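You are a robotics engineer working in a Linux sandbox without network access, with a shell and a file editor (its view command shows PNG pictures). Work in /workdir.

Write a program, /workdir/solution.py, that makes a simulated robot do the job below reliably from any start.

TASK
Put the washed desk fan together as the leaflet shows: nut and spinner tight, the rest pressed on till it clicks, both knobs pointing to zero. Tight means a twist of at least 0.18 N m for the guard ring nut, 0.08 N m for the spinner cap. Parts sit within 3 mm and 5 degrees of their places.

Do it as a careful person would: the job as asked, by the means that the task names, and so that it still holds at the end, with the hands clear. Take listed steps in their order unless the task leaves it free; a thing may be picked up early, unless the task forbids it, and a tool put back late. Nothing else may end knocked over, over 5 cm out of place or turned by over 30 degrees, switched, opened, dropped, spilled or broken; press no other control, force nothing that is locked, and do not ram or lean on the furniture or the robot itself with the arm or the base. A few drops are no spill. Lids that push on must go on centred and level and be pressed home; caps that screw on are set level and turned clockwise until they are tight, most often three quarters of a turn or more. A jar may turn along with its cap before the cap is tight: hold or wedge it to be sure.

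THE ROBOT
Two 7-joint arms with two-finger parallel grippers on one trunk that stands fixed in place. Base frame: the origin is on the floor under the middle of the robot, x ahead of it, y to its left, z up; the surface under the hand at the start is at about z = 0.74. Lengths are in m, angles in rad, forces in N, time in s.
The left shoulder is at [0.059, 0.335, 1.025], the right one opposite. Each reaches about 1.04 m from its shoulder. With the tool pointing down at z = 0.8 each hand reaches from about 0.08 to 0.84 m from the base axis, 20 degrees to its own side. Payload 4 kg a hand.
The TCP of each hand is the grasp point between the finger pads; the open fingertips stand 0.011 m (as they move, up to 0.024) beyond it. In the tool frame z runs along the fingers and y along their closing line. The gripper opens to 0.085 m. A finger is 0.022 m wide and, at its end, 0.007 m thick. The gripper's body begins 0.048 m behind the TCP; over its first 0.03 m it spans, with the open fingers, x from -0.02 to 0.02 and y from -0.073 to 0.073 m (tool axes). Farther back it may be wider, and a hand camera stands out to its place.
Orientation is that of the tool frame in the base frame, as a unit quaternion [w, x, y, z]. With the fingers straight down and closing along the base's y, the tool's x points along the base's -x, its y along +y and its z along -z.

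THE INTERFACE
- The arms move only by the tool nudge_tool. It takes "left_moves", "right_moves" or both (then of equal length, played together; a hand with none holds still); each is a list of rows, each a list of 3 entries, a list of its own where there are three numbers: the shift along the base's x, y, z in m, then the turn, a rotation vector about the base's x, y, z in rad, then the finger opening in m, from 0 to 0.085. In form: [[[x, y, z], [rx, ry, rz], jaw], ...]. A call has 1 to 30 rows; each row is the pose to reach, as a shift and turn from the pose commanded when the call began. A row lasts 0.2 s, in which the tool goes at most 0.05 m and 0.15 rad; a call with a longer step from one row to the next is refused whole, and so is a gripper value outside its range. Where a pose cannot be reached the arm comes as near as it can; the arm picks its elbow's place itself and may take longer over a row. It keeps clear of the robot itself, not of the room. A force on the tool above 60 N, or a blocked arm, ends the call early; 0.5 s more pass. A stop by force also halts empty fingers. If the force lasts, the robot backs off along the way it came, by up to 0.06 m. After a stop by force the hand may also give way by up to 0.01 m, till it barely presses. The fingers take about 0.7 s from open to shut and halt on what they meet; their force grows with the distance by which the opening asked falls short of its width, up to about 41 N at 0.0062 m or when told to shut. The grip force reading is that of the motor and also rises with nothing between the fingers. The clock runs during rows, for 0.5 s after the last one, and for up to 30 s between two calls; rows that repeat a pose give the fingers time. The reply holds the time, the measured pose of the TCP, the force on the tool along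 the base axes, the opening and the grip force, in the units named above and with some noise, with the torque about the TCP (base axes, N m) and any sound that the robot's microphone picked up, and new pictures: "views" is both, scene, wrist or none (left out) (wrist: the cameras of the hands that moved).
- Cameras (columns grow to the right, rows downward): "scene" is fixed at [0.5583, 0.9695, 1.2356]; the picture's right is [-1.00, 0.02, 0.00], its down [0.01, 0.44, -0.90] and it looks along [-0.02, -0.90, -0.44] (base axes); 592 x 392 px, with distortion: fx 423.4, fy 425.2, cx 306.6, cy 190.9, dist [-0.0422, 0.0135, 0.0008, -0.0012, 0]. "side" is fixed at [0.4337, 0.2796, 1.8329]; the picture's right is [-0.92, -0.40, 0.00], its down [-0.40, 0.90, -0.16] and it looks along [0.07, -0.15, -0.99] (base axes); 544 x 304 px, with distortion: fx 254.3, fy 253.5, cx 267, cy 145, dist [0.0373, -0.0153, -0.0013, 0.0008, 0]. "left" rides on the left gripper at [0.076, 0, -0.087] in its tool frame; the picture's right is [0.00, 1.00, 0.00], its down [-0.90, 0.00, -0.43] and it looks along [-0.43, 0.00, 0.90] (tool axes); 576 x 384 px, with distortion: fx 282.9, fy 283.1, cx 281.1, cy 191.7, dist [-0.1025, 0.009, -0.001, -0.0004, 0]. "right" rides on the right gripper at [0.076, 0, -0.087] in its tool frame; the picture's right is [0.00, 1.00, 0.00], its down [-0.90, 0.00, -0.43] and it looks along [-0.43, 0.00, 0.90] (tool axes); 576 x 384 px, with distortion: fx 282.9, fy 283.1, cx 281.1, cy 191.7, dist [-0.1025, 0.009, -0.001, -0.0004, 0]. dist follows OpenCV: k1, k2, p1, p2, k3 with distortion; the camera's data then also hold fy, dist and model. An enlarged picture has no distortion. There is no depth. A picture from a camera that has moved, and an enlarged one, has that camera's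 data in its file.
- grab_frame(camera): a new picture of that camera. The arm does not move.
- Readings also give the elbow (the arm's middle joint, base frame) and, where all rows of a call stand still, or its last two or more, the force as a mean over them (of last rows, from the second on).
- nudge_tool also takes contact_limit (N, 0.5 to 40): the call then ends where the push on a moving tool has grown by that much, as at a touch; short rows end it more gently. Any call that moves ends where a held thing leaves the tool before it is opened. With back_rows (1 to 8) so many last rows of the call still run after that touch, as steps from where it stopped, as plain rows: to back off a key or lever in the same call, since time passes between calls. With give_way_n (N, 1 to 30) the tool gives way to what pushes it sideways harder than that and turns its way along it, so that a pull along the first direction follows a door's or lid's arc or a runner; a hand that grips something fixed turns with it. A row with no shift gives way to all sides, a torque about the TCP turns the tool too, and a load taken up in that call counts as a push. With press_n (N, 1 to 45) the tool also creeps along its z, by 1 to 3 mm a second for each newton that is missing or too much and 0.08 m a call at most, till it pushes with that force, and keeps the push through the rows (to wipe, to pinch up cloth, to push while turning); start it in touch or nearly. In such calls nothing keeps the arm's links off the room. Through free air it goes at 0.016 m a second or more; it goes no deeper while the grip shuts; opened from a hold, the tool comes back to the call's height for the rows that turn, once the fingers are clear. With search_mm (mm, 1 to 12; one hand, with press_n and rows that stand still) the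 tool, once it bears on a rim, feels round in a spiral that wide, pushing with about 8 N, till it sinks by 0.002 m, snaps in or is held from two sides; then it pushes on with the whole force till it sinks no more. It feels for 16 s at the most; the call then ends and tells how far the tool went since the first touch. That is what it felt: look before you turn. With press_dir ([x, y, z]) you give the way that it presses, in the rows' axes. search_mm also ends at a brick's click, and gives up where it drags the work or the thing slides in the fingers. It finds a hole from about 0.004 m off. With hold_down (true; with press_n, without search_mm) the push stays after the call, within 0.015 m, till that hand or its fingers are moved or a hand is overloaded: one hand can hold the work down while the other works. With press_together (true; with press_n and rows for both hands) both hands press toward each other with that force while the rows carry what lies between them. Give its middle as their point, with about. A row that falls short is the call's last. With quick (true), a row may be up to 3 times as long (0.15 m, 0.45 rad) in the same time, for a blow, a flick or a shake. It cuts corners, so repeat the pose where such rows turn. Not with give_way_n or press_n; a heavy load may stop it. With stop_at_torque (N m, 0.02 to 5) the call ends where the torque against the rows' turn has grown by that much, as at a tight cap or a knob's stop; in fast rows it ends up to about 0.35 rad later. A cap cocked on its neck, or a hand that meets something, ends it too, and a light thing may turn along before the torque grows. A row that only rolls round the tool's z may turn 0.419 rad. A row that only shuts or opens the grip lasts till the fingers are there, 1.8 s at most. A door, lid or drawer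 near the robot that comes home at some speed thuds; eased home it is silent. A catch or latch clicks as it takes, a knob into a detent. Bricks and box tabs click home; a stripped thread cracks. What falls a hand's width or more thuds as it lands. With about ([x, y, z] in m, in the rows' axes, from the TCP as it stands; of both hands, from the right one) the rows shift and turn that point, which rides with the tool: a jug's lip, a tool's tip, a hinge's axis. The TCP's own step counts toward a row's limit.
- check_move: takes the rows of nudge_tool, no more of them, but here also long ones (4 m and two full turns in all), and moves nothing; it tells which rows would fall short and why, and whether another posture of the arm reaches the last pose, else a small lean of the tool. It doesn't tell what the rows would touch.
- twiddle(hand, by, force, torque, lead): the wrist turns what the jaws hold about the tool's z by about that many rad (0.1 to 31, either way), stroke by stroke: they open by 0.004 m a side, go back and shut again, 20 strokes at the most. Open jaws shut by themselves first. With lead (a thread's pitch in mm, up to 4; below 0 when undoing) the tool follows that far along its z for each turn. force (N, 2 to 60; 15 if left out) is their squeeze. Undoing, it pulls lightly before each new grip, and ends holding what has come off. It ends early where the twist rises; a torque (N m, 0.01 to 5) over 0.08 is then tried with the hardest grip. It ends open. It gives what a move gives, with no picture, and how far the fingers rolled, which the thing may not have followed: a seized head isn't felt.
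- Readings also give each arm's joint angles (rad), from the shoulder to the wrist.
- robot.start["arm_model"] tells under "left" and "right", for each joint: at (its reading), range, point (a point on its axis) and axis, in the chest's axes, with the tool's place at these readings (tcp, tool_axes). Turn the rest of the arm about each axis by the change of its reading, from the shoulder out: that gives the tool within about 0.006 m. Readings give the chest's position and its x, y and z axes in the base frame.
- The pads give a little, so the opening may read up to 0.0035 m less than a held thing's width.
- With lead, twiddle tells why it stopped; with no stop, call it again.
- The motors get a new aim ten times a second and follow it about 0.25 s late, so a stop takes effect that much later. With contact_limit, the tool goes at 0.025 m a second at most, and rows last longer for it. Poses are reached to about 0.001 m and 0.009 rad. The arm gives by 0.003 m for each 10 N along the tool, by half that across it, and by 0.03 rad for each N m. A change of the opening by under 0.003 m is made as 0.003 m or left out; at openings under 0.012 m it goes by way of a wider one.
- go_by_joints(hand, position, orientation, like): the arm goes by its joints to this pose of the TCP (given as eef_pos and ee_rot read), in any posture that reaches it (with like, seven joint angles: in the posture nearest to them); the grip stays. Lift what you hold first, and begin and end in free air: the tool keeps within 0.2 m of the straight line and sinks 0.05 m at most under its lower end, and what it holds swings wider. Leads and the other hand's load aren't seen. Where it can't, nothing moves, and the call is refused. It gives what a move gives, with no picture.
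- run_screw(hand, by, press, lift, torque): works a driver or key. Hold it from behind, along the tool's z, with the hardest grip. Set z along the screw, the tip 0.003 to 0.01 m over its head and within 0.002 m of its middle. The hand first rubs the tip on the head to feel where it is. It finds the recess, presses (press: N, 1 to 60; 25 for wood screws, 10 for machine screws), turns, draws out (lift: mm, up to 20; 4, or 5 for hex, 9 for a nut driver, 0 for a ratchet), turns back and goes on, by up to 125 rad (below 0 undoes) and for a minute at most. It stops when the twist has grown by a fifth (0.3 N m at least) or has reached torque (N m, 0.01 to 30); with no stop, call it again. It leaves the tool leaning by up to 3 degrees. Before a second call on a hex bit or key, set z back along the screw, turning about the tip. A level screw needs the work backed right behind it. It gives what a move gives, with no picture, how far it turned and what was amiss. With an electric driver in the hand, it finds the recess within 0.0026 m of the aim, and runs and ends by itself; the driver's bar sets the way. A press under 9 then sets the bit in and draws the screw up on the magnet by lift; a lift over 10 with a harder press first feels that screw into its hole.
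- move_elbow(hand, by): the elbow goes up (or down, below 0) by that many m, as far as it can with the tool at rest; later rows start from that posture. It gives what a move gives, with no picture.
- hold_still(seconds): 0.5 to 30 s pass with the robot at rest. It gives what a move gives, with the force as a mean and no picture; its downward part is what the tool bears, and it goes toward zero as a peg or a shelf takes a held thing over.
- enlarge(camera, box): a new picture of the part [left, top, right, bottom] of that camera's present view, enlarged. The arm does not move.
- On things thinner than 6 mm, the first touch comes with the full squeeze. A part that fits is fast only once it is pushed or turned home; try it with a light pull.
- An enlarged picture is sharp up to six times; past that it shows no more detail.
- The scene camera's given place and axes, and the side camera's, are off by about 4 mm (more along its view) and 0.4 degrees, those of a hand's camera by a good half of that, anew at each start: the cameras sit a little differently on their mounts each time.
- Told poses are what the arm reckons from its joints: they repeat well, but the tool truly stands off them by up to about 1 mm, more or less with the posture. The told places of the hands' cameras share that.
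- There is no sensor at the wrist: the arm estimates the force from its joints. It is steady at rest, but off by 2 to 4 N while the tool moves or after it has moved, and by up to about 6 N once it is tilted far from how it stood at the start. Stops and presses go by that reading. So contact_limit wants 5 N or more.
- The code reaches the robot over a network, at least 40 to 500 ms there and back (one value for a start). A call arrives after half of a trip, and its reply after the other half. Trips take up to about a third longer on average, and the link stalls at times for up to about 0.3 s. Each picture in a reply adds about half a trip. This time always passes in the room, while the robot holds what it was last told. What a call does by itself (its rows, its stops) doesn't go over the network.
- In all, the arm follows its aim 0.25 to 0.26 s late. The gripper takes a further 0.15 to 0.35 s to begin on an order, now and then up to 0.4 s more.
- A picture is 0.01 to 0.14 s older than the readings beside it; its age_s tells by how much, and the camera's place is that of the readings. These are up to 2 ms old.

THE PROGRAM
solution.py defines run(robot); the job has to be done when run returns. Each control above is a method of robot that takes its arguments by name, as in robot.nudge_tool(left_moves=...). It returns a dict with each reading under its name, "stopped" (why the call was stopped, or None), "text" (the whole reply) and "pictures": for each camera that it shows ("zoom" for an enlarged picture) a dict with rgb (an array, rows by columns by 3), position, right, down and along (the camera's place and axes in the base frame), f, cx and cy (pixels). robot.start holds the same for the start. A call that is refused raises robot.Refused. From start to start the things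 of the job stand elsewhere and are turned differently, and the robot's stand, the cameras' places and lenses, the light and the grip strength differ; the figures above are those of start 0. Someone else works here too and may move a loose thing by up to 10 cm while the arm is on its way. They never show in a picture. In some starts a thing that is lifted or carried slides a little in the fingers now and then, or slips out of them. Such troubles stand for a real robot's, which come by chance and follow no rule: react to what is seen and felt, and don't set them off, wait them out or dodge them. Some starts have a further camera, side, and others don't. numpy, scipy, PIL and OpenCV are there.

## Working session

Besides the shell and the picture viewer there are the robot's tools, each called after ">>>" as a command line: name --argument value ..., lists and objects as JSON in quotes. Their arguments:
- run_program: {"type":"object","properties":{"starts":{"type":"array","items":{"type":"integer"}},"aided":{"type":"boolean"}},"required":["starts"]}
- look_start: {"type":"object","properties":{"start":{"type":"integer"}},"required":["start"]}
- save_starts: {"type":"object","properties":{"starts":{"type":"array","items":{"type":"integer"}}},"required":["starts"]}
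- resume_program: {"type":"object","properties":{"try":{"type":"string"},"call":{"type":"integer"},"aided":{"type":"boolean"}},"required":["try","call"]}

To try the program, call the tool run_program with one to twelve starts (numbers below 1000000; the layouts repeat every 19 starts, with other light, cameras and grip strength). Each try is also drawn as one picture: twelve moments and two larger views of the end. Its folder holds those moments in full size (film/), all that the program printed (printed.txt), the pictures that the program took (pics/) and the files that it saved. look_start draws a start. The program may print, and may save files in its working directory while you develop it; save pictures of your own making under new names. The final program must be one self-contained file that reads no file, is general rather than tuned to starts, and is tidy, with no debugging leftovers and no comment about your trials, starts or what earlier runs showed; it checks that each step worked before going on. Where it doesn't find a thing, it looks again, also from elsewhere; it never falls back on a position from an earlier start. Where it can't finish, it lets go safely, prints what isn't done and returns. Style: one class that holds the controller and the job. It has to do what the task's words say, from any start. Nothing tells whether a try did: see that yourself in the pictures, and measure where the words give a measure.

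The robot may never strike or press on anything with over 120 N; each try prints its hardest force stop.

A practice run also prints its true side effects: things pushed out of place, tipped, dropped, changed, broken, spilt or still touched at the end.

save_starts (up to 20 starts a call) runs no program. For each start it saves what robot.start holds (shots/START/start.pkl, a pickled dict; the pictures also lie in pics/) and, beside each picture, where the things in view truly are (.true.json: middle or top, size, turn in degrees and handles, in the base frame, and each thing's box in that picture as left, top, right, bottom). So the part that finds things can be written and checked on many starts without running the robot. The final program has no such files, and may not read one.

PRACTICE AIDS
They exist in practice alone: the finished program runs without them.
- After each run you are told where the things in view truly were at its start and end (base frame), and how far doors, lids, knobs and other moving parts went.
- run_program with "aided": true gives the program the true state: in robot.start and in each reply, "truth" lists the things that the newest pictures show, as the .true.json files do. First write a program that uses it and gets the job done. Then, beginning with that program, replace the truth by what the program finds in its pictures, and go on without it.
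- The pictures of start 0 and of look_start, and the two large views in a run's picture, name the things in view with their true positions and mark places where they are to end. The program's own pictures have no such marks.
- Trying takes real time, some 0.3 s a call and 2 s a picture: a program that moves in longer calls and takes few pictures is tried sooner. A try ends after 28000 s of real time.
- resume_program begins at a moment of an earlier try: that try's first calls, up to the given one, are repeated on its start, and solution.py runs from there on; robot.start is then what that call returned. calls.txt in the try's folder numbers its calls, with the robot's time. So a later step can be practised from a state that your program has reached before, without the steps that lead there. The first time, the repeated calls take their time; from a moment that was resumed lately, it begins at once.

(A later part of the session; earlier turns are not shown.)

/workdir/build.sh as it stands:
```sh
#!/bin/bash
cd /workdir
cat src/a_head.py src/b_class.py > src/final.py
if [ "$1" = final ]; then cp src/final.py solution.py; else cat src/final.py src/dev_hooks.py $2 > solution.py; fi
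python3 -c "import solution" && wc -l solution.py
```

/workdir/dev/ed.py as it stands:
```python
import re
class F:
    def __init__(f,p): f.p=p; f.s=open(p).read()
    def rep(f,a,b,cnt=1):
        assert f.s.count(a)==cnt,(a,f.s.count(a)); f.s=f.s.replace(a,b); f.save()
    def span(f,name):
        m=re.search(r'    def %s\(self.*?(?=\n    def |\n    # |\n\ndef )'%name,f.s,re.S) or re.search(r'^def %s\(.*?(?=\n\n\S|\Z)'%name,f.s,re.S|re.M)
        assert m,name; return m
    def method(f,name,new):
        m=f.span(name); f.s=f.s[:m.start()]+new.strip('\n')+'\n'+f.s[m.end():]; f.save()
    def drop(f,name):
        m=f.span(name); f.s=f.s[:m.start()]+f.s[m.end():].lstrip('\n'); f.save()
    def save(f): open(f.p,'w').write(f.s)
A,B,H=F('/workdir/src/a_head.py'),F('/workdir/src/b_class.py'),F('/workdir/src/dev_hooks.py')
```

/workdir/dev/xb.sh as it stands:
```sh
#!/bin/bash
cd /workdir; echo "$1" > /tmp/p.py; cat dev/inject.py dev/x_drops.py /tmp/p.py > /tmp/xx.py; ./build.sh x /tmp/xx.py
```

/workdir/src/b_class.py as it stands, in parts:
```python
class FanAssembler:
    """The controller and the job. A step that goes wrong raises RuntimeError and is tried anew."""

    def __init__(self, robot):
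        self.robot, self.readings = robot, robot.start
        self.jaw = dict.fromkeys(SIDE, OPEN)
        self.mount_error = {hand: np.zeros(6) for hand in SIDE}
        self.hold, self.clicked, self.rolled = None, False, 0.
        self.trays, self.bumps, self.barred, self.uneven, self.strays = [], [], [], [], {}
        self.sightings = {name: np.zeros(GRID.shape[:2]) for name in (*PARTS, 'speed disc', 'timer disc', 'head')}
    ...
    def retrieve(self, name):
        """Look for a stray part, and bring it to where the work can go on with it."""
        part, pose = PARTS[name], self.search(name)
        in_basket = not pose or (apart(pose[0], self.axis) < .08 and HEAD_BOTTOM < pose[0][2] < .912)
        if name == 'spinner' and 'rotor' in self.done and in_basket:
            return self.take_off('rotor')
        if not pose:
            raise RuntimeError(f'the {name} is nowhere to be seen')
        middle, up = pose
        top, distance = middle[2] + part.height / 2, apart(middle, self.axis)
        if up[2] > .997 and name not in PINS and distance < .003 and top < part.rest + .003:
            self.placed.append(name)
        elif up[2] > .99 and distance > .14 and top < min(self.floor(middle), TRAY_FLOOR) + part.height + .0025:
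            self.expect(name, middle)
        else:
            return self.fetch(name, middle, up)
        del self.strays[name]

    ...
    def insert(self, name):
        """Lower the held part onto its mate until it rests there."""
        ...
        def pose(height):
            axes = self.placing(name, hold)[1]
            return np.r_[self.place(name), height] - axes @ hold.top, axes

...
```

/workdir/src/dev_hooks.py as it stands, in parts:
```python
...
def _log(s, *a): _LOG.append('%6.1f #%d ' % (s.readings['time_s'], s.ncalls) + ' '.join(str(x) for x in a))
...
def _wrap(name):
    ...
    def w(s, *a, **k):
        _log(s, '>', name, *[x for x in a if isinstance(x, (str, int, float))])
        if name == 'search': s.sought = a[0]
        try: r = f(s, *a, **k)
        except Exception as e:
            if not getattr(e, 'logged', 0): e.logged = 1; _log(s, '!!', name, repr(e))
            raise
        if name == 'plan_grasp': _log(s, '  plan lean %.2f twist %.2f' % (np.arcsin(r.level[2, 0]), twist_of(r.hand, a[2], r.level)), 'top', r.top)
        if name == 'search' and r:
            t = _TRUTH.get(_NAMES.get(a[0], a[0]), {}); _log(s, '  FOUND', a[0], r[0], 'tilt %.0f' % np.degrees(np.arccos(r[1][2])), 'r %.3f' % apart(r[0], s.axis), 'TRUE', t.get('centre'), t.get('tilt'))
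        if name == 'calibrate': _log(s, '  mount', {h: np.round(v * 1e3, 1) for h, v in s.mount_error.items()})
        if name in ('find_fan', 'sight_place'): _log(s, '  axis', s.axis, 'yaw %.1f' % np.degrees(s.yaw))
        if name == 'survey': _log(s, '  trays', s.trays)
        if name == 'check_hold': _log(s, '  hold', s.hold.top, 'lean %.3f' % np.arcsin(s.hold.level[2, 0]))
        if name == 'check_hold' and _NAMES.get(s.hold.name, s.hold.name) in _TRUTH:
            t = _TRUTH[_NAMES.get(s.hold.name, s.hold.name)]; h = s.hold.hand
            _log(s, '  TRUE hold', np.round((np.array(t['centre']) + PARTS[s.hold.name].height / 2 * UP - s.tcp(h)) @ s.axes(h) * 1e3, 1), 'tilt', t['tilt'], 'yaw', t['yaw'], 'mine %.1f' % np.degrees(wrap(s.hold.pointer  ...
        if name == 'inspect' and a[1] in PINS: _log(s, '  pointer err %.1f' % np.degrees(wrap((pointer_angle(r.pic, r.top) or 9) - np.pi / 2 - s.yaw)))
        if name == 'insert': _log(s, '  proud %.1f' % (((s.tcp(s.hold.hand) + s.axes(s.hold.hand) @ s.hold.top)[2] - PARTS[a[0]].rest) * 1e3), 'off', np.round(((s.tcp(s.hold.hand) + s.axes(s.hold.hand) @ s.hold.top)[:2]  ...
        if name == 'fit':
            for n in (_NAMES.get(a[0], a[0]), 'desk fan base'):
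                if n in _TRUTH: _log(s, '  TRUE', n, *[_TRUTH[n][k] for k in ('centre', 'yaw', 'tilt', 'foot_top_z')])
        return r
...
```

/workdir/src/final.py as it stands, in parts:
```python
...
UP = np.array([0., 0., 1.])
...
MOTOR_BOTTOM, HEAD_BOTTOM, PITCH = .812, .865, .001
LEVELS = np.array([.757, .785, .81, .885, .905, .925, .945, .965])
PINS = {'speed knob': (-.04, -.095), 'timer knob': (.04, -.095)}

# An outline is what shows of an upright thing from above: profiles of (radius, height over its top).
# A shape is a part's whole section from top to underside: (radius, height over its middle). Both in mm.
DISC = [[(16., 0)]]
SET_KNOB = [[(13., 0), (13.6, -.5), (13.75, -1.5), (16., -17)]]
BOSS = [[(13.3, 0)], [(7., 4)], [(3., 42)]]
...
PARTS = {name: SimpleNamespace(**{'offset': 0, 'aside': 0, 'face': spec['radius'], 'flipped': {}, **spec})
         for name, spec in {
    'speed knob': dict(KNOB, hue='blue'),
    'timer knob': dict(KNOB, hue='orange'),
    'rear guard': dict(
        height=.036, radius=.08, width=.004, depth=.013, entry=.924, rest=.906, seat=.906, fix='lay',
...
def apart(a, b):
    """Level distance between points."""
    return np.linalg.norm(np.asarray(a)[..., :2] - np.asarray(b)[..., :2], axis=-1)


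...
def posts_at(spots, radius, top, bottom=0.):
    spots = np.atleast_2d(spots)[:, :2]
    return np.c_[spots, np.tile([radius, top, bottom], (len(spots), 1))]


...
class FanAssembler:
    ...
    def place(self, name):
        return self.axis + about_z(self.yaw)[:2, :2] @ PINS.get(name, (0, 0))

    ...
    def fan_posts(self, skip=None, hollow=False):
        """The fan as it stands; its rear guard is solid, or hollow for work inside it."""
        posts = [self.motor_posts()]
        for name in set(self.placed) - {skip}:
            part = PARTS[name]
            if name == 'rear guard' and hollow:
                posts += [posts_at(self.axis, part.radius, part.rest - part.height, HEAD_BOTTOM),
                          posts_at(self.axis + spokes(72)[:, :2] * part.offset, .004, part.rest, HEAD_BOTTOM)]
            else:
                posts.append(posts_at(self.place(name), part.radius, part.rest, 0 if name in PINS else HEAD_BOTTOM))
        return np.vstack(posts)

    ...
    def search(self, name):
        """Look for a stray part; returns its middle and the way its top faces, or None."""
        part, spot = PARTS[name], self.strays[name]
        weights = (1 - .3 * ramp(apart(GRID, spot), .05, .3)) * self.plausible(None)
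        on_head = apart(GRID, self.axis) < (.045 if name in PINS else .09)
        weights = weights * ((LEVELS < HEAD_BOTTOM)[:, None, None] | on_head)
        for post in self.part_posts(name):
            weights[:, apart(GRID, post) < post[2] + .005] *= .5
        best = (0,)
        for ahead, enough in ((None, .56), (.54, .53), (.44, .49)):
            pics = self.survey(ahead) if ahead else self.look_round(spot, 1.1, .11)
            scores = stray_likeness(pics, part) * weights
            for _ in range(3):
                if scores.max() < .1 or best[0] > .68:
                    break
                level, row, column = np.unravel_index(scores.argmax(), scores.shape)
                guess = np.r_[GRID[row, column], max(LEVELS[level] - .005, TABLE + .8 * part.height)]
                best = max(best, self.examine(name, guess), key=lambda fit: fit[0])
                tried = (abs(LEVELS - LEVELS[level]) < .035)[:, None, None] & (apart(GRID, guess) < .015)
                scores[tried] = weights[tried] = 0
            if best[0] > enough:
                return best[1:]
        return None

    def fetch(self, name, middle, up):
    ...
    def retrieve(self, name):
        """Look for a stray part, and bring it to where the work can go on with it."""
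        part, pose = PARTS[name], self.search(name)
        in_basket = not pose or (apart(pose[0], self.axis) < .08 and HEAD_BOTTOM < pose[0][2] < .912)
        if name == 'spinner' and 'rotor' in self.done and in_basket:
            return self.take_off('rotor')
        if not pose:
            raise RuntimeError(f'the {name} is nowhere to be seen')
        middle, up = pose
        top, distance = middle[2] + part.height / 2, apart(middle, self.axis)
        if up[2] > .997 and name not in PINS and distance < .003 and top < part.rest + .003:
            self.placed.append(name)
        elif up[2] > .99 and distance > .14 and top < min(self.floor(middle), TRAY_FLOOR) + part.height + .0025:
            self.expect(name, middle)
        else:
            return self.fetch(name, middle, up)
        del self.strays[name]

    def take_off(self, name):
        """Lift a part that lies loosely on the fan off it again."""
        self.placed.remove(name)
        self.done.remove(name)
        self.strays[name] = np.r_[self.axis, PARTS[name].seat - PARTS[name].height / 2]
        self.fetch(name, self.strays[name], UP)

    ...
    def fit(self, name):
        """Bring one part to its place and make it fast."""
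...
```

```bash
cd /workdir && python3 - <<'E'
import sys; sys.path.insert(0,'dev')
from ed import *
B.rep("HEAD_BOTTOM < pose[0][2] < .912)","HEAD_BOTTOM < pose[0][2] < .903)")
E
./dev/xb.sh "P_DROP={'*':0,'spinner':1};P_FLIP={'front guard':1};P_TURN=0;SCREW=()
def _plan(s, rng, name): return (name, rng.uniform(.035,.061), False, .96)"
```

```text
1656 solution.py
```

>>> run_program --starts '[4,5,6,9,12,18]' --aided true

```text
start 4: the program ran to its end; ended at 907 s after 526 calls; force stops 0; side effects: none; picture: runs/044_start4/film.png
truly, at the start (base frame, m): desk fan base middle [0.604, 0.082, 0.835], turned -89.0 degrees; rear fan guard middle [0.633, 0.421, 0.762], turned -178.0 degrees; fan rotor middle [0.503, -0.154, 0.758], turned -162.0 degrees; speed knob middle [0.438, 0.372, 0.752], turned -2.0 degrees; timer knob middle [0.548, 0.215, 0.748], turned 87.0 degrees; guard ring nut middle [0.529, 0.31, 0.751], turned -88.0 degrees; spinner cap middle [0.473, -0.313, 0.752], turned -108.0 degrees; front fan guard middle [0.642, -0.237, 0.771], turned -92.0 degrees; hub cover middle [0.509, 0.484, 0.753], turned 105.0 degrees; fan drying tray middle [0.582, -0.204, 0.745], turned -92.0 degrees; fan drying tray middle [0.572, 0.386, 0.745], turned -88.0 degrees
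truly, at the end (base frame, m): desk fan base middle [0.604, 0.082, 0.835], turned -89.0 degrees; rear fan guard middle [0.634, 0.083, 0.888], turned 153.0 degrees; fan rotor middle [0.635, 0.083, 0.907], turned -147.0 degrees; speed knob middle [0.539, 0.12, 0.779], turned -88.0 degrees; timer knob middle [0.541, 0.04, 0.779], turned -89.0 degrees; guard ring nut middle [0.634, 0.082, 0.886], turned -102.0 degrees; spinner cap middle [0.634, 0.082, 0.931], turned -134.0 degrees; front fan guard middle [0.634, 0.083, 0.928], turned -72.0 degrees; hub cover middle [0.634, 0.083, 0.957], turned 62.0 degrees; fan drying tray middle [0.572, 0.386, 0.745], turned -88.0 degrees; green toddler t-shirt middle [0.6, 0.669, 0.762], its own corners (two of the hem, then the upper outer ends) [[0.645, 0.613, 0.756], [0.614, 0.616, 0.741], [0.629, 0.673, 0.741], [0.496, 0.616, 0.741]], the middle of its top edge [0.584, 0.704, 0.744], 23% lying open; fan drying tray middle [0.582, -0.204, 0.745], turned -92.0 degrees
Trouble: the spinner slipped out of the fingers.
Trouble: the fingers did not close on the front guard.
The fan is assembled.

start 5: the program ran to its end; ended at 3753 s after 1565 calls; force stops 0; side effects: none; picture: runs/044_start5/film.png
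truly, at the start (base frame, m): desk fan base middle [0.588, -0.043, 0.835], turned -84.0 degrees; rear fan guard middle [0.635, 0.313, 0.762], turned 180.0 degrees; fan rotor middle [0.496, -0.23, 0.758], turned -160.0 degrees; speed knob middle [0.503, 0.375, 0.752], turned -111.0 degrees; timer knob middle [0.671, 0.09, 0.748], turned 91.0 degrees; guard ring nut middle [0.554, 0.187, 0.751], turned -137.0 degrees; spinner cap middle [0.443, -0.389, 0.752], turned -174.0 degrees; front fan guard middle [0.638, -0.308, 0.771], turned -90.0 degrees; hub cover middle [0.457, 0.21, 0.753], turned -90.0 degrees; fan drying tray middle [0.572, 0.28, 0.745], turned -90.0 degrees; fan drying tray middle [0.577, -0.277, 0.745], turned -90.0 degrees; desk fan leaflet middle [0.913, 0.011, 0.873], turned -83.0 degrees
truly, at the end (base frame, m): desk fan base middle [0.582, -0.045, 0.835], turned -88.0 degrees; rear fan guard middle [0.611, -0.043, 0.888], turned 118.0 degrees; fan rotor middle [0.611, -0.044, 0.907], turned 149.0 degrees; speed knob middle [0.516, -0.008, 0.779], turned -87.0 degrees; timer knob middle [0.52, -0.088, 0.779], turned -87.0 degrees; guard ring nut middle [0.612, -0.044, 0.886], turned -105.0 degrees; spinner cap middle [0.612, -0.044, 0.931], turned 0.0 degrees; front fan guard middle [0.611, -0.043, 0.928], turned -66.0 degrees; hub cover middle [0.611, -0.043, 0.957], turned -105.0 degrees; green toddler t-shirt middle [0.6, 0.569, 0.762], its own corners (two of the hem, then the upper outer ends) [[0.645, 0.513, 0.756], [0.614, 0.516, 0.741], [0.628, 0.573, 0.741], [0.496, 0.516, 0.741]], the middle of its top edge [0.584, 0.604, 0.744], 23% lying open; fan drying tray middle [0.572, 0.28, 0.745], turned -90.0 degrees; fan drying tray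 middle [0.577, -0.277, 0.745], turned -90.0 degrees
Trouble: the spinner slipped out of the fingers.
Trouble: the fingers did not close on the spinner.
Trouble: the fingers met something beside the spinner.
Trouble: the fingers met something beside the spinner.
Trouble: the fingers did not close on the spinner.
Trouble: the fingers did not close on the rotor.
Trouble: the fingers did not close on the spinner.
Trouble: the fingers did not close on the spinner.
Trouble: the fingers did not close on the front guard.
The fan is assembled.

start 6: the program ran to its end; ended at 2701 s after 1117 calls; force stops 0; side effects: none; picture: runs/044_start6/film.png
truly, at the start (base frame, m): desk fan base middle [0.586, 0.151, 0.835], turned 100.0 degrees; rear fan guard middle [0.59, 0.452, 0.762], turned -179.0 degrees; fan rotor middle [0.434, -0.098, 0.758], turned -158.0 degrees; speed knob middle [0.406, 0.523, 0.752], turned -163.0 degrees; timer knob middle [0.567, 0.309, 0.752], turned 169.0 degrees; guard ring nut middle [0.483, 0.343, 0.751], turned -89.0 degrees; spinner cap middle [0.647, -0.033, 0.752], turned -89.0 degrees; front fan guard middle [0.577, -0.172, 0.771], turned -88.0 degrees; hub cover middle [0.396, 0.34, 0.753], turned -100.0 degrees; fan drying tray middle [0.527, 0.419, 0.745], turned -89.0 degrees; fan drying tray middle [0.515, -0.143, 0.745], turned -88.0 degrees; desk fan leaflet middle [0.864, 0.235, 0.873], turned -79.0 degrees; green toddler t-shirt middle [0.55, 0.719, 0.762], its own corners (two of the hem, then the upper outer ends) [[0.596, 0.663, 0.756], [0.564, 0.666, 0.741], [0.579, 0.723, 0.741], [0.446, 0.666, 0.741]], the middle of its top edge [0.534, 0.754, 0.744], 23% lying open
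truly, at the end (base frame, m): desk fan base middle [0.586, 0.151, 0.835], turned 100.0 degrees; rear fan guard middle [0.556, 0.147, 0.888], turned 152.0 degrees; fan rotor middle [0.556, 0.146, 0.907], turned -143.0 degrees; speed knob middle [0.656, 0.123, 0.779], turned 100.0 degrees; timer knob middle [0.642, 0.202, 0.779], turned 100.0 degrees; guard ring nut middle [0.556, 0.146, 0.886], turned -117.0 degrees; spinner cap middle [0.556, 0.146, 0.931], turned -69.0 degrees; front fan guard middle [0.556, 0.147, 0.928], turned -63.0 degrees; hub cover middle [0.556, 0.147, 0.957], turned -128.0 degrees; fan drying tray middle [0.527, 0.419, 0.745], turned -89.0 degrees; green toddler t-shirt middle [0.55, 0.719, 0.762], its own corners (two of the hem, then the upper outer ends) [[0.596, 0.663, 0.756], [0.564, 0.666, 0.741], [0.579, 0.723, 0.741], [0.446, 0.666, 0.741]], the middle of its top edge [0.534, 0.754, 0.744], 23% lying open
Trouble: the spinner slipped out of the fingers.
Trouble: the fingers met something beside the spinner.
Trouble: the fingers did not close on the spinner.
Trouble: the fingers did not close on the front guard.
The fan is assembled.

start 9: the program ran to its end; ended at 3114 s after 1313 calls; force stops 0; side effects: none; picture: runs/044_start9/film.png
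truly, at the start (base frame, m): desk fan base middle [0.515, -0.078, 0.835], turned -73.0 degrees; rear fan guard middle [0.537, 0.267, 0.762], turned 178.0 degrees; fan rotor middle [0.396, -0.295, 0.758], turned -161.0 degrees; speed knob middle [0.385, 0.314, 0.752], turned -67.0 degrees; timer knob middle [0.561, 0.155, 0.752], turned 91.0 degrees; guard ring nut middle [0.465, 0.075, 0.747], turned 50.0 degrees; spinner cap middle [0.359, -0.454, 0.752], turned -58.0 degrees; front fan guard middle [0.535, -0.378, 0.771], turned -91.0 degrees; hub cover middle [0.349, 0.136, 0.753], turned -178.0 degrees; fan drying tray middle [0.475, -0.345, 0.745], turned -91.0 degrees; fan drying tray middle [0.473, 0.236, 0.745], turned -92.0 degrees
truly, at the end (base frame, m): desk fan base middle [0.515, -0.078, 0.835], turned -73.0 degrees; rear fan guard middle [0.543, -0.07, 0.888], turned 150.0 degrees; fan rotor middle [0.46, 0.221, 0.758], turned -104.0 degrees; speed knob middle [0.442, -0.058, 0.779], turned -73.0 degrees; timer knob middle [0.465, -0.135, 0.779], turned -74.0 degrees; guard ring nut middle [0.544, -0.07, 0.886], turned 125.0 degrees; spinner cap middle [0.429, 0.187, 0.759], turned 61.0 degrees; front fan guard middle [0.535, -0.378, 0.771], turned -91.0 degrees; hub cover middle [0.349, 0.136, 0.753], turned -178.0 degrees; green toddler t-shirt middle [0.5, 0.519, 0.762], its own corners (two of the hem, then the upper outer ends) [[0.545, 0.463, 0.756], [0.513, 0.466, 0.741], [0.528, 0.523, 0.741], [0.396, 0.466, 0.741]], the middle of its top edge [0.484, 0.554, 0.744], 23% lying open; fan drying tray middle [0.475, -0.345, 0.745], turned -91.0 degrees; fan drying tray middle [0.473, 0.236, 0.745], turned -92.0 degrees
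Trouble: the rotor slipped out of the fingers.
Trouble: the rotor slipped out of the fingers.
Trouble: the spinner slipped out of the fingers.
Trouble: the fingers met something beside the spinner.
Trouble: the fingers met something beside the spinner.
Trouble: the fingers met something beside the spinner.
Trouble: the fingers met something beside the spinner.
Trouble: the fingers met something beside the spinner.
Trouble: the fingers did not close on the spinner.
Trouble: the spinner is nowhere to be seen.
Giving up: too much went wrong.
Not done: rotor, spinner, front guard, hub cover.

start 12: the program ran to its end; ended at 889 s after 511 calls; force stops 0; side effects: none; picture: runs/044_start12/film.png
truly, at the start (base frame, m): desk fan base middle [0.581, 0.07, 0.835], turned -108.0 degrees; rear fan guard middle [0.585, 0.363, 0.762], turned -180.0 degrees; fan rotor middle [0.445, -0.151, 0.758], turned -170.0 degrees; speed knob middle [0.418, 0.224, 0.752], turned -104.0 degrees; timer knob middle [0.471, 0.254, 0.752], turned 147.0 degrees; guard ring nut middle [0.638, 0.229, 0.751], turned -87.0 degrees; spinner cap middle [0.395, -0.262, 0.752], turned -100.0 degrees; front fan guard middle [0.57, -0.253, 0.771], turned -100.0 degrees; hub cover middle [0.385, 0.313, 0.753], turned 144.0 degrees; fan drying tray middle [0.522, 0.33, 0.745], turned -90.0 degrees; fan drying tray middle [0.515, -0.212, 0.745], turned -100.0 degrees
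truly, at the end (base frame, m): desk fan base middle [0.581, 0.07, 0.835], turned -108.0 degrees; rear fan guard middle [0.609, 0.061, 0.888], turned 153.0 degrees; fan rotor middle [0.609, 0.061, 0.907], turned -155.0 degrees; speed knob middle [0.532, 0.128, 0.779], turned -108.0 degrees; timer knob middle [0.508, 0.052, 0.779], turned -108.0 degrees; guard ring nut middle [0.609, 0.061, 0.886], turned 159.0 degrees; spinner cap middle [0.609, 0.061, 0.931], turned -21.0 degrees; front fan guard middle [0.609, 0.061, 0.928], turned -71.0 degrees; hub cover middle [0.609, 0.061, 0.957], turned 116.0 degrees; fan drying tray middle [0.522, 0.33, 0.745], turned -90.0 degrees; green toddler t-shirt middle [0.549, 0.62, 0.762], its own corners (two of the hem, then the upper outer ends) [[0.595, 0.564, 0.756], [0.563, 0.567, 0.741], [0.578, 0.623, 0.741], [0.446, 0.566, 0.741]], the middle of its top edge [0.534, 0.654, 0.744], 23% lying open; fan drying tray middle [0.515, -0.212, 0.745], turned -100.0 degrees
Trouble: the spinner slipped out of the fingers.
Trouble: the fingers did not close on the front guard.
The fan is assembled.

start 18: the program ran to its end; ended at 919 s after 550 calls; force stops 0; side effects: none; picture: runs/044_start18/film.png
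truly, at the start (base frame, m): desk fan base middle [0.701, 0.132, 0.835], turned -105.0 degrees; rear fan guard middle [0.685, 0.383, 0.762], turned 150.0 degrees; fan rotor middle [0.57, -0.118, 0.758], turned -172.0 degrees; speed knob middle [0.532, 0.455, 0.752], turned -65.0 degrees; timer knob middle [0.542, 0.218, 0.748], turned 170.0 degrees; guard ring nut middle [0.536, 0.395, 0.751], turned -98.0 degrees; spinner cap middle [0.49, -0.254, 0.752], turned 88.0 degrees; front fan guard middle [0.691, -0.225, 0.771], turned -102.0 degrees; hub cover middle [0.507, 0.31, 0.753], turned -90.0 degrees; fan drying tray middle [0.638, -0.181, 0.745], turned -102.0 degrees
truly, at the end (base frame, m): desk fan base middle [0.595, 0.062, 0.835], turned -104.0 degrees; rear fan guard middle [0.624, 0.055, 0.888], turned 120.0 degrees; fan rotor middle [0.624, 0.055, 0.907], turned -160.0 degrees; speed knob middle [0.542, 0.116, 0.779], turned -104.0 degrees; timer knob middle [0.523, 0.038, 0.779], turned -103.0 degrees; guard ring nut middle [0.624, 0.055, 0.886], turned -127.0 degrees; spinner cap middle [0.624, 0.055, 0.931], turned 168.0 degrees; front fan guard middle [0.624, 0.055, 0.928], turned -82.0 degrees; hub cover middle [0.624, 0.055, 0.957], turned -119.0 degrees; fan drying tray middle [0.622, 0.38, 0.745], turned -90.0 degrees; green toddler t-shirt middle [0.65, 0.669, 0.762], its own corners (two of the hem, then the upper outer ends) [[0.695, 0.613, 0.756], [0.664, 0.616, 0.741], [0.679, 0.673, 0.741], [0.546, 0.616, 0.741]], the middle of its top edge [0.634, 0.704, 0.744], 23% lying open
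Trouble: the spinner slipped out of the fingers.
Trouble: the fingers did not close on the front guard.
The fan is assembled.
```

```bash
cd /workdir && f() { sed -E 's/([0-9]\.[0-9]{3})[0-9]+/\1/g; s/  +/ /g; s/RuntimeError//; s/q \[[^]]*\]//; s/the fingers //; s/^[0-9]+: *[0-9.]+ //' | cut -c1-120; }; for k in 4 5 6 9 12 18; do echo == $k; grep -nE 'DROPPED|FOUND|!!|take_off|hand_over' runs/044_start$k/log.txt | f | awk '/DROPPED \(.spinner/{p=1;next} /front/{p=0} p' | head -24; done
```

```text
== 4
#289 !! insert ('the spinner slipped out of the fingers')
#308 FOUND spinner [0.583 0.053 0.908] tilt 11 r 0.059 TRUE [0.584, 0.054, 0.908] 11
#342 FOUND spinner [0.641 0.318 0.751] tilt 1 r 0.236 TRUE [0.642, 0.319, 0.752] 0
#390 > hand_over -3.133
== 5
#289 !! insert ('the spinner slipped out of the fingers')
#435 FOUND spinner [ 0.669 -0.112 0.792] tilt 90 r 0.099 TRUE [0.575, -0.018, 0.887] 81
#444 !! fetch ('did not close on the spinner')
#591 FOUND spinner [0.684 0.017 0.790] tilt 106 r 0.088 TRUE [0.575, -0.018, 0.887] 81
#598 !! fetch ('met something beside the spinner')
#703 FOUND spinner [ 0.629 -0.001 0.775 ] tilt 110 r 0.035 TRUE [0.577, -0.022, 0.887] 81
#709 !! fetch ('met something beside the spinner')
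#849 FOUND spinner [ 0.226 -0.268 0.773 ] tilt 53 r 0.452 TRUE [0.575, -0.033, 0.887] 81
#857 !! fetch ('did not close on the spinner')
#1003 > take_off rotor
#1012 !! fetch ('did not close on the rotor')
#1028 FOUND rotor [ 0.611 -0.044 0.906] tilt 1 r 0.013 TRUE [0.612, -0.044, 0.907] 0
#1055 FOUND rotor [ 0.500 -0.239 0.757] tilt 3 r 0.236 TRUE [0.501, -0.24, 0.758] 0
#1138 FOUND spinner [ 0.606 -0.048 0.957] tilt 120 r 0.018 TRUE [0.578, -0.029, 0.887] 81
#1144 !! fetch ('did not close on the spinner')
#1279 FOUND spinner [ 0.578 -0.029 0.888] tilt 82 r 0.033 TRUE [0.578, -0.029, 0.887] 81
#1308 FOUND spinner [ 0.498 -0.363 0.751] tilt 2 r 0.350 TRUE [0.499, -0.364, 0.752] 0
#1364 !! pick ('did not close on the spinner')
#1429 > hand_over 3.141
== 6
#296 !! insert ('the spinner slipped out of the fingers')
#433 FOUND spinner [0.512 0.141 0.904] tilt 92 r 0.045 TRUE [0.525, 0.167, 0.887] 81
#438 !! fetch ('met something beside the spinner')
#576 FOUND spinner [ 0.499 -0.005 0.757] tilt 84 r 0.162 TRUE [0.525, 0.167, 0.887] 81
#586 !! fetch ('did not close on the spinner')
#731 > take_off rotor
#764 FOUND rotor [0.560 0.401 0.758] tilt 2 r 0.255 TRUE [0.56, 0.4, 0.758] 0
#862 FOUND spinner [0.525 0.166 0.887] tilt 79 r 0.038 TRUE [0.525, 0.166, 0.887] 81
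#870 > hand_over -1.368
#903 FOUND spinner [ 0.458 -0.081 0.750] tilt 1 r 0.248 TRUE [0.458, -0.082, 0.752] 0
#983 > hand_over -3.138
== 9
#391 !! insert ('the spinner slipped out of the fingers')
#434 FOUND spinner [ 0.505 -0.088 0.911] tilt 27 r 0.042 TRUE [0.506, -0.088, 0.912] 26
#441 !! fetch ('met something beside the spinner')
#484 FOUND spinner [ 0.505 -0.088 0.911 ] tilt 28 r 0.042 TRUE [0.506, -0.089, 0.912] 26
#490 !! fetch ('met something beside the spinner')
#582 FOUND spinner [ 0.504 -0.088 0.911 ] tilt 28 r 0.043 TRUE [0.505, -0.089, 0.912] 27
#585 !! fetch ('met something beside the spinner')
#724 FOUND spinner [ 0.504 -0.088 0.910] tilt 29 r 0.044 TRUE [0.504, -0.089, 0.911] 28
#729 !! fetch ('met something beside the spinner')
#863 FOUND spinner [ 0.557 -0.112 0.902] tilt 104 r 0.045 TRUE [0.502, -0.088, 0.911] 30
#863 > take_off rotor
#895 FOUND rotor [0.459 0.219 0.758] tilt 2 r 0.301 TRUE [0.46, 0.221, 0.758] 0
#1021 FOUND spinner [ 0.630 -0.085 0.753] tilt 86 r 0.088 TRUE [0.429, 0.187, 0.759] 55
#1027 !! fetch ('met something beside the spinner')
#1161 FOUND spinner [ 0.610 -0.066 0.922] tilt 118 r 0.067 TRUE [0.429, 0.187, 0.759] 55
#1171 !! fetch ('did not close on the spinner')
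#1309 !! recover ('the spinner is nowhere to be seen')
== 12
#286 !! insert ('the spinner slipped out of the fingers')
#305 FOUND spinner [0.555 0.037 0.908] tilt 13 r 0.058 TRUE [0.554, 0.038, 0.908] 11
#337 FOUND spinner [0.620 0.278 0.751] tilt 1 r 0.219 TRUE [0.621, 0.279, 0.752] 0
#387 > hand_over 3.133
== 18
#315 !! insert ('the spinner slipped out of the fingers')
#337 FOUND spinner [0.568 0.023 0.910] tilt 14 r 0.064 TRUE [0.568, 0.023, 0.91] 14
#363 FOUND spinner [0.621 0.319 0.752] tilt 1 r 0.264 TRUE [0.622, 0.319, 0.752] 0
#415 > hand_over -3.135
```

```bash
cd /workdir && f() { sed -E 's/([0-9]\.[0-9]{4})[0-9]+/\1/g; s/  +/ /g; s/RuntimeError//; s/q \[[^]]*\]//; s/the fingers //; s/^ *[0-9.]+ //; s/.\{.contact_limit.: 10\}//' | cut -c1-110; }; grep -E '#(43[4-9]|44[01]|48[4-9]|490|58[2-5]) ' runs/044_start9/log.txt | grep -E 'plan lean|  \. |!!' | f; echo; grep -B6 'rotor slipped' runs/044_start9/log.txt | f
```

```text
#434 plan lean 0.00 twist 1.28 top [0. 0. 0.0111]
#435 . left [0.5198 0.0159 1.0801] F [-0.9, 0.4, -1.1] Tz -0.08 gap 0.0847  
#436 . left [0.4245 0.4313 1.0801] F [0.9, 0.5, 0.4] Tz 0.04 gap 0.0847  
#437 . left [0.4198 0.4497 1.0801] F [0.4, 0.9, 1.4] Tz -0.02 gap 0.0847  
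#439 . right [ 0.5054 -0.0886 1.0803] F [-2.4, -0.6, -0.6] Tz 0.0 gap 0.0401  
#440 . right [ 0.5055 -0.0887 0.9793] F [-1.3, -0.4, 1.3] Tz 0.01 gap 0.0396  
#441 . right [ 0.5073 -0.0885 0.943 ] F [-2.0, 0.9, 3.0] Tz 0.11 gap 0.0396  STOP stopped in row 4 (right hand
#441 !! fetch ('met something beside the spinner')
#484 plan lean 0.00 twist 1.28 top [0. 0. 0.0111]
#485 . right [ 0.4449 -0.2091 1.0801] F [-1.8, 0.5, 0.1] Tz 0.03 gap 0.0852  
#486 . right [ 0.4199 -0.4504 1.0799] F [0.0, 1.3, -0.4] Tz 0.08 gap 0.0852  
#488 . right [ 0.5052 -0.0891 1.0798] F [0.4, 1.5, -0.4] Tz 0.02 gap 0.0401  
#489 . right [ 0.5062 -0.0884 0.9799] F [-2.1, 1.4, 2.2] Tz 0.07 gap 0.0401  
#490 . right [ 0.5077 -0.0889 0.9428] F [-1.6, 1.5, 2.5] Tz 0.11 gap 0.0401  STOP stopped in row 4 (right hand
#490 !! fetch ('met something beside the spinner')
#582 plan lean 0.00 twist 1.28 top [0. 0. 0.0111]
#583 . right [ 0.5847 -0.1781 0.9802] F [-0.5, -0.4, -0.2] Tz -0.03 gap 0.0403  
#584 . right [ 0.5048 -0.089 0.9801] F [-2.1, 1.9, 0.1] Tz -0.08 gap 0.0403  
#585 . right [ 0.5058 -0.0884 0.943 ] F [-0.2, 1.1, 2.5] Tz 0.26 gap 0.0403  STOP stopped in row 3 (right hand
#585 !! fetch ('met something beside the spinner')

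#250 . right [ 0.3957 -0.2954 0.8359] F [-0.2, 0.5, 1.6] Tz 0.08 gap 0.0504  
#251 . right [ 0.3952 -0.2956 0.7922] F [-0.7, 1.8, 2.1] Tz 0.19 gap 0.0504  
#252 . right [ 0.3964 -0.2962 0.7892] F [-0.7, 1.3, 1.7] Tz 0.12 gap 0.0504  
#253 . right [ 0.3948 -0.2951 0.7856] F [-0.9, 0.9, -0.2] Tz 0.18 gap 0.0504  
#254 . right [ 0.395 -0.2951 0.7858] F [-1.2, 0.9, 0.3] Tz 0.17 gap 0.0353  
#255 . right [ 0.395 -0.2949 0.8358] F [-0.5, 2.1, -0.7] Tz 0.02 gap 0.0199  STOP stopped in row 5 (right hand
#255 !! pick ('the rotor slipped out of the fingers')
--
#300 fit[53] check_hold rotor [ 0.3947 -0.2942 0.8186] d [-2.8 0.1 -3.5] share 0.86
#300 hold [-0.0003 0. 0.0143] lean 0.000
#300 TRUE hold [-0.8 0.7 14.4] tilt 0 yaw -157.0 mine -90.0
#300 > sight_place rotor
#301 *** heard: thud
#301 . right [ 0.3979 -0.2944 0.9895] F [-0.1, -1.7, -0.1] Tz 0.0 gap 0.024  STOP stopped in row 6 (right hand
#301 !! sight_place ('the rotor slipped out of the fingers')
```

```bash
cd /workdir && python3 - <<'E'
import sys; sys.path.insert(0,'dev')
from ed import *
B.rep('''"""The fan as it stands; its rear guard is solid, or hollow for work inside it."""''','''"""The fan as it stands; its rear guard and rotor are solid, or hollow for work inside them."""''')
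B.rep('''            else:
                posts.append(posts_at(self.place(name), part.radius''','''            elif name == 'rotor' and hollow:
                posts.append(posts_at(self.axis, part.width / 2, part.rest, HEAD_BOTTOM))
            else:
                posts.append(posts_at(self.place(name), part.radius''')
B.rep('''"""Look for a stray part; returns its middle and the way its top faces, or None."""''','''"""Look for a stray part, near where it was lost and then all over; returns the best fit."""''')
B.rep('''        best = (0,)
        for ahead, enough in ((None, .56), (.54, .53), (.44, .49)):
''','''        best = (0, spot, UP)
        for ahead in (None, .54, .44):
''')
B.rep('''            if best[0] > enough:
                return best[1:]
        return None
''','''            if best[0] > GOOD_FIT:
                break
        return best
''')
B.rep('''        part, pose = PARTS[name], self.search(name)
        in_basket = not pose or (apart(pose[0], self.axis) < .08 and HEAD_BOTTOM < pose[0][2] < .903)
        if name == 'spinner' and 'rotor' in self.done and in_basket:
            return self.take_off('rotor')
        if not pose:
            raise RuntimeError(f'the {name} is nowhere to be seen')
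        middle, up = pose
        top, distance = middle[2] + part.height / 2, apart(middle, self.axis)
''','''        part, (share, middle, up) = PARTS[name], self.search(name)
        top, distance = middle[2] + part.height / 2, apart(middle, self.axis)
        under_blades = share < GOOD_FIT or (distance < .08 and HEAD_BOTTOM < middle[2] < .903)
        if name == 'spinner' and 'rotor' in self.done and under_blades:
            return self.take_off('rotor')
        if share < FAIR_FIT:
            raise RuntimeError(f'the {name} is nowhere to be seen')
''')
A.rep('''LEVELS = np.array([.757, .785, .81, .885, .905, .925, .945, .965])
PINS = {'speed knob': (-.04, -.095), 'timer knob': (.04, -.095)}
''','''PINS = {'speed knob': (-.04, -.095), 'timer knob': (.04, -.095)}

# The heights at which a stray part is looked for, and the share of its rims that has to lie on edges.
LEVELS = np.array([.757, .785, .81, .885, .905, .925, .945, .965])
FAIR_FIT, GOOD_FIT = .5, .56
''')
H.rep("_log(s, '  FOUND', a[0], r[0], 'tilt %.0f' % np.degrees(np.arccos(r[1][2])), 'r %.3f' % apart(r[0], s.axis),","_log(s, '  FOUND', a[0], r[1], 'tilt %.0f' % np.degrees(np.arccos(r[2][2])), 'r %.3f sh %.2f' % (apart(r[1], s.axis), r[0]),")
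E
./dev/xb.sh "P_DROP={'*':0,'spinner':1};P_FLIP={};P_TURN=0;SCREW=()
def _plan(s, rng, name): return (name, rng.uniform(.035,.061), False, .96)"; awk 'length>120' src/final.py
```

```text
1660 solution.py
```

>>> run_program --starts '[5,6,9]' --aided true

```text
start 5: the program ran to its end; ended at 818 s after 467 calls; force stops 0; side effects: none; picture: runs/045_start5/film.png
truly, at the start (base frame, m): desk fan base middle [0.588, -0.043, 0.835], turned -84.0 degrees; rear fan guard middle [0.635, 0.313, 0.762], turned 180.0 degrees; fan rotor middle [0.496, -0.23, 0.758], turned -160.0 degrees; speed knob middle [0.503, 0.375, 0.752], turned -111.0 degrees; timer knob middle [0.671, 0.09, 0.748], turned 91.0 degrees; guard ring nut middle [0.554, 0.187, 0.751], turned -137.0 degrees; spinner cap middle [0.443, -0.389, 0.752], turned -174.0 degrees; front fan guard middle [0.638, -0.308, 0.771], turned -90.0 degrees; hub cover middle [0.457, 0.21, 0.753], turned -90.0 degrees; fan drying tray middle [0.572, 0.28, 0.745], turned -90.0 degrees; fan drying tray middle [0.577, -0.277, 0.745], turned -90.0 degrees; desk fan leaflet middle [0.913, 0.011, 0.873], turned -83.0 degrees
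truly, at the end (base frame, m): desk fan base middle [0.588, -0.043, 0.835], turned -84.0 degrees; rear fan guard middle [0.618, -0.039, 0.888], turned 121.0 degrees; fan rotor middle [0.618, -0.039, 0.907], turned -143.0 degrees; speed knob middle [0.52, -0.01, 0.779], turned -83.0 degrees; timer knob middle [0.529, -0.09, 0.779], turned -83.0 degrees; guard ring nut middle [0.618, -0.039, 0.886], turned -94.0 degrees; spinner cap middle [0.618, -0.039, 0.931], turned -79.0 degrees; front fan guard middle [0.618, -0.039, 0.928], turned -61.0 degrees; hub cover middle [0.618, -0.039, 0.957], turned -105.0 degrees; green toddler t-shirt middle [0.6, 0.569, 0.762], its own corners (two of the hem, then the upper outer ends) [[0.645, 0.513, 0.756], [0.614, 0.516, 0.741], [0.628, 0.573, 0.741], [0.496, 0.516, 0.741]], the middle of its top edge [0.584, 0.604, 0.744], 23% lying open; fan drying tray middle [0.572, 0.28, 0.745], turned -90.0 degrees; fan drying tray middle [0.577, -0.277, 0.745], turned -90.0 degrees
Trouble: the spinner slipped out of the fingers.
The fan is assembled.

start 6: the program ran to its end; ended at 1576 s after 735 calls; force stops 0; side effects: none; picture: runs/045_start6/film.png
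truly, at the start (base frame, m): desk fan base middle [0.586, 0.151, 0.835], turned 100.0 degrees; rear fan guard middle [0.59, 0.452, 0.762], turned -179.0 degrees; fan rotor middle [0.434, -0.098, 0.758], turned -158.0 degrees; speed knob middle [0.406, 0.523, 0.752], turned -163.0 degrees; timer knob middle [0.567, 0.309, 0.752], turned 169.0 degrees; guard ring nut middle [0.483, 0.343, 0.751], turned -89.0 degrees; spinner cap middle [0.647, -0.033, 0.752], turned -89.0 degrees; front fan guard middle [0.577, -0.172, 0.771], turned -88.0 degrees; hub cover middle [0.396, 0.34, 0.753], turned -100.0 degrees; fan drying tray middle [0.527, 0.419, 0.745], turned -89.0 degrees; fan drying tray middle [0.515, -0.143, 0.745], turned -88.0 degrees; desk fan leaflet middle [0.864, 0.235, 0.873], turned -79.0 degrees; green toddler t-shirt middle [0.55, 0.719, 0.762], its own corners (two of the hem, then the upper outer ends) [[0.596, 0.663, 0.756], [0.564, 0.666, 0.741], [0.579, 0.723, 0.741], [0.446, 0.666, 0.741]], the middle of its top edge [0.534, 0.754, 0.744], 23% lying open
truly, at the end (base frame, m): desk fan base middle [0.595, 0.16, 0.835], turned 99.0 degrees; rear fan guard middle [0.565, 0.156, 0.888], turned 146.0 degrees; fan rotor middle [0.565, 0.156, 0.907], turned 144.0 degrees; speed knob middle [0.664, 0.13, 0.779], turned 98.0 degrees; timer knob middle [0.652, 0.209, 0.779], turned 98.0 degrees; guard ring nut middle [0.565, 0.156, 0.886], turned -120.0 degrees; spinner cap middle [0.565, 0.156, 0.931], turned 157.0 degrees; front fan guard middle [0.565, 0.156, 0.928], turned -59.0 degrees; hub cover middle [0.565, 0.156, 0.957], turned -115.0 degrees; fan drying tray middle [0.527, 0.419, 0.745], turned -89.0 degrees; green toddler t-shirt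 middle [0.55, 0.719, 0.762], its own corners (two of the hem, then the upper outer ends) [[0.596, 0.663, 0.756], [0.564, 0.666, 0.741], [0.579, 0.723, 0.741], [0.446, 0.666, 0.741]], the middle of its top edge [0.534, 0.754, 0.744], 23% lying open
Trouble: the spinner slipped out of the fingers.
Trouble: the fingers did not close on the spinner.
Trouble: the fingers met something beside the rotor.
The fan is assembled.

start 9: the program ran to its end; ended at 1548 s after 782 calls; force stops 0; side effects: none; picture: runs/045_start9/film.png
truly, at the start (base frame, m): desk fan base middle [0.515, -0.078, 0.835], turned -73.0 degrees; rear fan guard middle [0.537, 0.267, 0.762], turned 178.0 degrees; fan rotor middle [0.396, -0.295, 0.758], turned -161.0 degrees; speed knob middle [0.385, 0.314, 0.752], turned -67.0 degrees; timer knob middle [0.561, 0.155, 0.752], turned 91.0 degrees; guard ring nut middle [0.465, 0.075, 0.747], turned 50.0 degrees; spinner cap middle [0.359, -0.454, 0.752], turned -58.0 degrees; front fan guard middle [0.535, -0.378, 0.771], turned -91.0 degrees; hub cover middle [0.349, 0.136, 0.753], turned -178.0 degrees; fan drying tray middle [0.475, -0.345, 0.745], turned -91.0 degrees; fan drying tray middle [0.473, 0.236, 0.745], turned -92.0 degrees
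truly, at the end (base frame, m): desk fan base middle [0.515, -0.078, 0.835], turned -73.0 degrees; rear fan guard middle [0.543, -0.07, 0.888], turned 154.0 degrees; fan rotor middle [0.544, -0.07, 0.907], turned -136.0 degrees; speed knob middle [0.442, -0.058, 0.779], turned -73.0 degrees; timer knob middle [0.465, -0.135, 0.779], turned -73.0 degrees; guard ring nut middle [0.544, -0.07, 0.886], turned 122.0 degrees; spinner cap middle [0.544, -0.07, 0.931], turned 0.0 degrees; front fan guard middle [0.543, -0.07, 0.928], turned -52.0 degrees; hub cover middle [0.543, -0.07, 0.957], turned 168.0 degrees; green toddler t-shirt middle [0.5, 0.519, 0.762], its own corners (two of the hem, then the upper outer ends) [[0.545, 0.463, 0.756], [0.513, 0.466, 0.741], [0.528, 0.523, 0.741], [0.396, 0.466, 0.741]], the middle of its top edge [0.484, 0.554, 0.744], 23% lying open; fan drying tray middle [0.475, -0.345, 0.745], turned -91.0 degrees; fan drying tray middle [0.473, 0.236, 0.745], turned -92.0 degrees
Trouble: the spinner slipped out of the fingers.
Trouble: the front guard slipped out of the fingers.
Trouble: the hub cover did not go onto its place.
The fan is assembled.
```

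```bash
cd /workdir && f() { sed -E 's/([0-9]\.[0-9]{4})[0-9]+/\1/g; s/  +/ /g; s/RuntimeError//; s/q \[[^]]*\]//; s/the fingers //; s/^ *[0-9.]+ //; s/.\{.contact_limit.: 10\}//' | cut -c1-140; }; grep -B24 'did not go onto' runs/045_start9/log.txt | f; grep -B3 'front guard slipped' runs/045_start9/log.txt | f; ./build.sh final; awk 'length>120' solution.py; python3 -m pyflakes solution.py 2>&1 | head; python3 - <<'E'
import re
t=open('/workdir/solution.py').read()
for n in set(re.findall(r'def (\w+)',t))|set(re.findall(r'\b[A-Z][A-Z_]{2,}\b',t))|set(re.findall(r'self\.(\w+)',t)):
    if len(re.findall(r'\b'+n+r'\b',t))<2: print('unused',n)
E
```

```text
#693 . left [0.348 0.1356 0.7742] F [-2.2, 1.5, -0.1] Tz 0.21 gap 0.0593  
#694 . left [0.348 0.1356 0.7743] F [-2.1, 1.6, 0.0] Tz 0.23 gap 0.0475  
#695 . left [0.3479 0.1362 0.8237] F [-0.8, 1.2, -0.3] Tz -0.03 gap 0.0475  
#695 > check_hold
#696 fit[101] check_hold hub cover [0.347 0.136 0.8103] d [-0.8 -0.3 -1.1] share 0.97
#696 hold [-0.0002 0. 0.0123] lean 0.003
#696 TRUE hold [ 1. -0.5 12.7] tilt 0 yaw -178.0 mine -90.0
#696 > sight_place hub cover
#697 . left [0.3476 0.1356 1.003 ] F [-0.5, 1.0, -1.1] Tz -0.03 gap 0.0473  
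#698 . left [0.5529 0.0475 1.0023] F [0.1, 0.2, -0.6] Tz -0.04 gap 0.0473  
#699 fit[102] sight_place front guard [ 0.5412 -0.0703 0.9528] d [-2.1 -0.7 -1.7] share 0.96
#699 axis [ 0.5421 -0.0694] yaw -73.4
#699 > insert hub cover
#700 . left [ 0.5419 -0.0701 1.0012] F [-0.7, 1.4, -0.6] Tz 0.04 gap 0.0473  
#701 . left [ 0.5427 -0.0687 0.9971] F [0.0, 1.4, 0.0] Tz 0.14 gap 0.0473  
#701 > check_hold
#702 fit[103] check_hold hub cover [ 0.543 -0.0713 0.9839] d [ 0.5 -2.6 -0.9] share 0.69
#702 hold [-0.0002 0. 0.0123] lean 0.003
#702 TRUE hold [ 1.2 -0.5 16.1] tilt 0 yaw 178.0 mine -90.0
#703 . left [ 0.5421 -0.0699 0.9928] F [-1.3, 1.4, 0.3] Tz 0.23 gap 0.0473  
#704 . left [ 0.5419 -0.069 0.9898] F [-2.5, 1.1, 0.6] Tz 0.14 gap 0.0473  
#705 . left [ 0.5423 -0.0695 0.986 ] F [-1.6, 0.9, 0.2] Tz 0.19 gap 0.0473  
#706 . left [ 0.5421 -0.0696 0.9835] F [-1.9, 0.9, 0.7] Tz 0.11 gap 0.0473  {'contact_limit': 7} STOP stopped in row 2 (left hand): the forc
#707 . left [ 0.5422 -0.0708 0.9837] F [2.0, 3.7, 6.6] Tz -0.09 gap 0.0473  {'press_n': 10, 'search_mm': 3, 'press_dir': [0, 0, -1]} 
#707 !! insert ('the hub cover did not go onto its place')
#610 . right [ 0.5352 -0.3776 0.8118] F [-0.7, -0.8, 0.8] Tz 0.22 gap 0.06  
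#611 . right [ 0.5353 -0.3777 0.8121] F [-1.1, -0.5, 1.6] Tz 0.22 gap 0.0475  
#612 . right [ 0.5349 -0.3776 0.8624] F [-0.7, 0.0, 1.9] Tz -0.03 gap 0.0367  STOP stopped in row 5 (right hand): the held thing left the to
#612 !! pick ('the front guard slipped out of the fingers')
1527 solution.py
python3.13: No module named pyflakes
unused __init__
unused WARP_INVERSE_MAP
```

```bash
cd /workdir && cp solution.py dev/final_v3.py && cp src/a_head.py dev/a_head_v3.py && cp src/b_class.py dev/b_class_v3.py && grep -c 'DEV HOOKS' solution.py
```

```text
0
```

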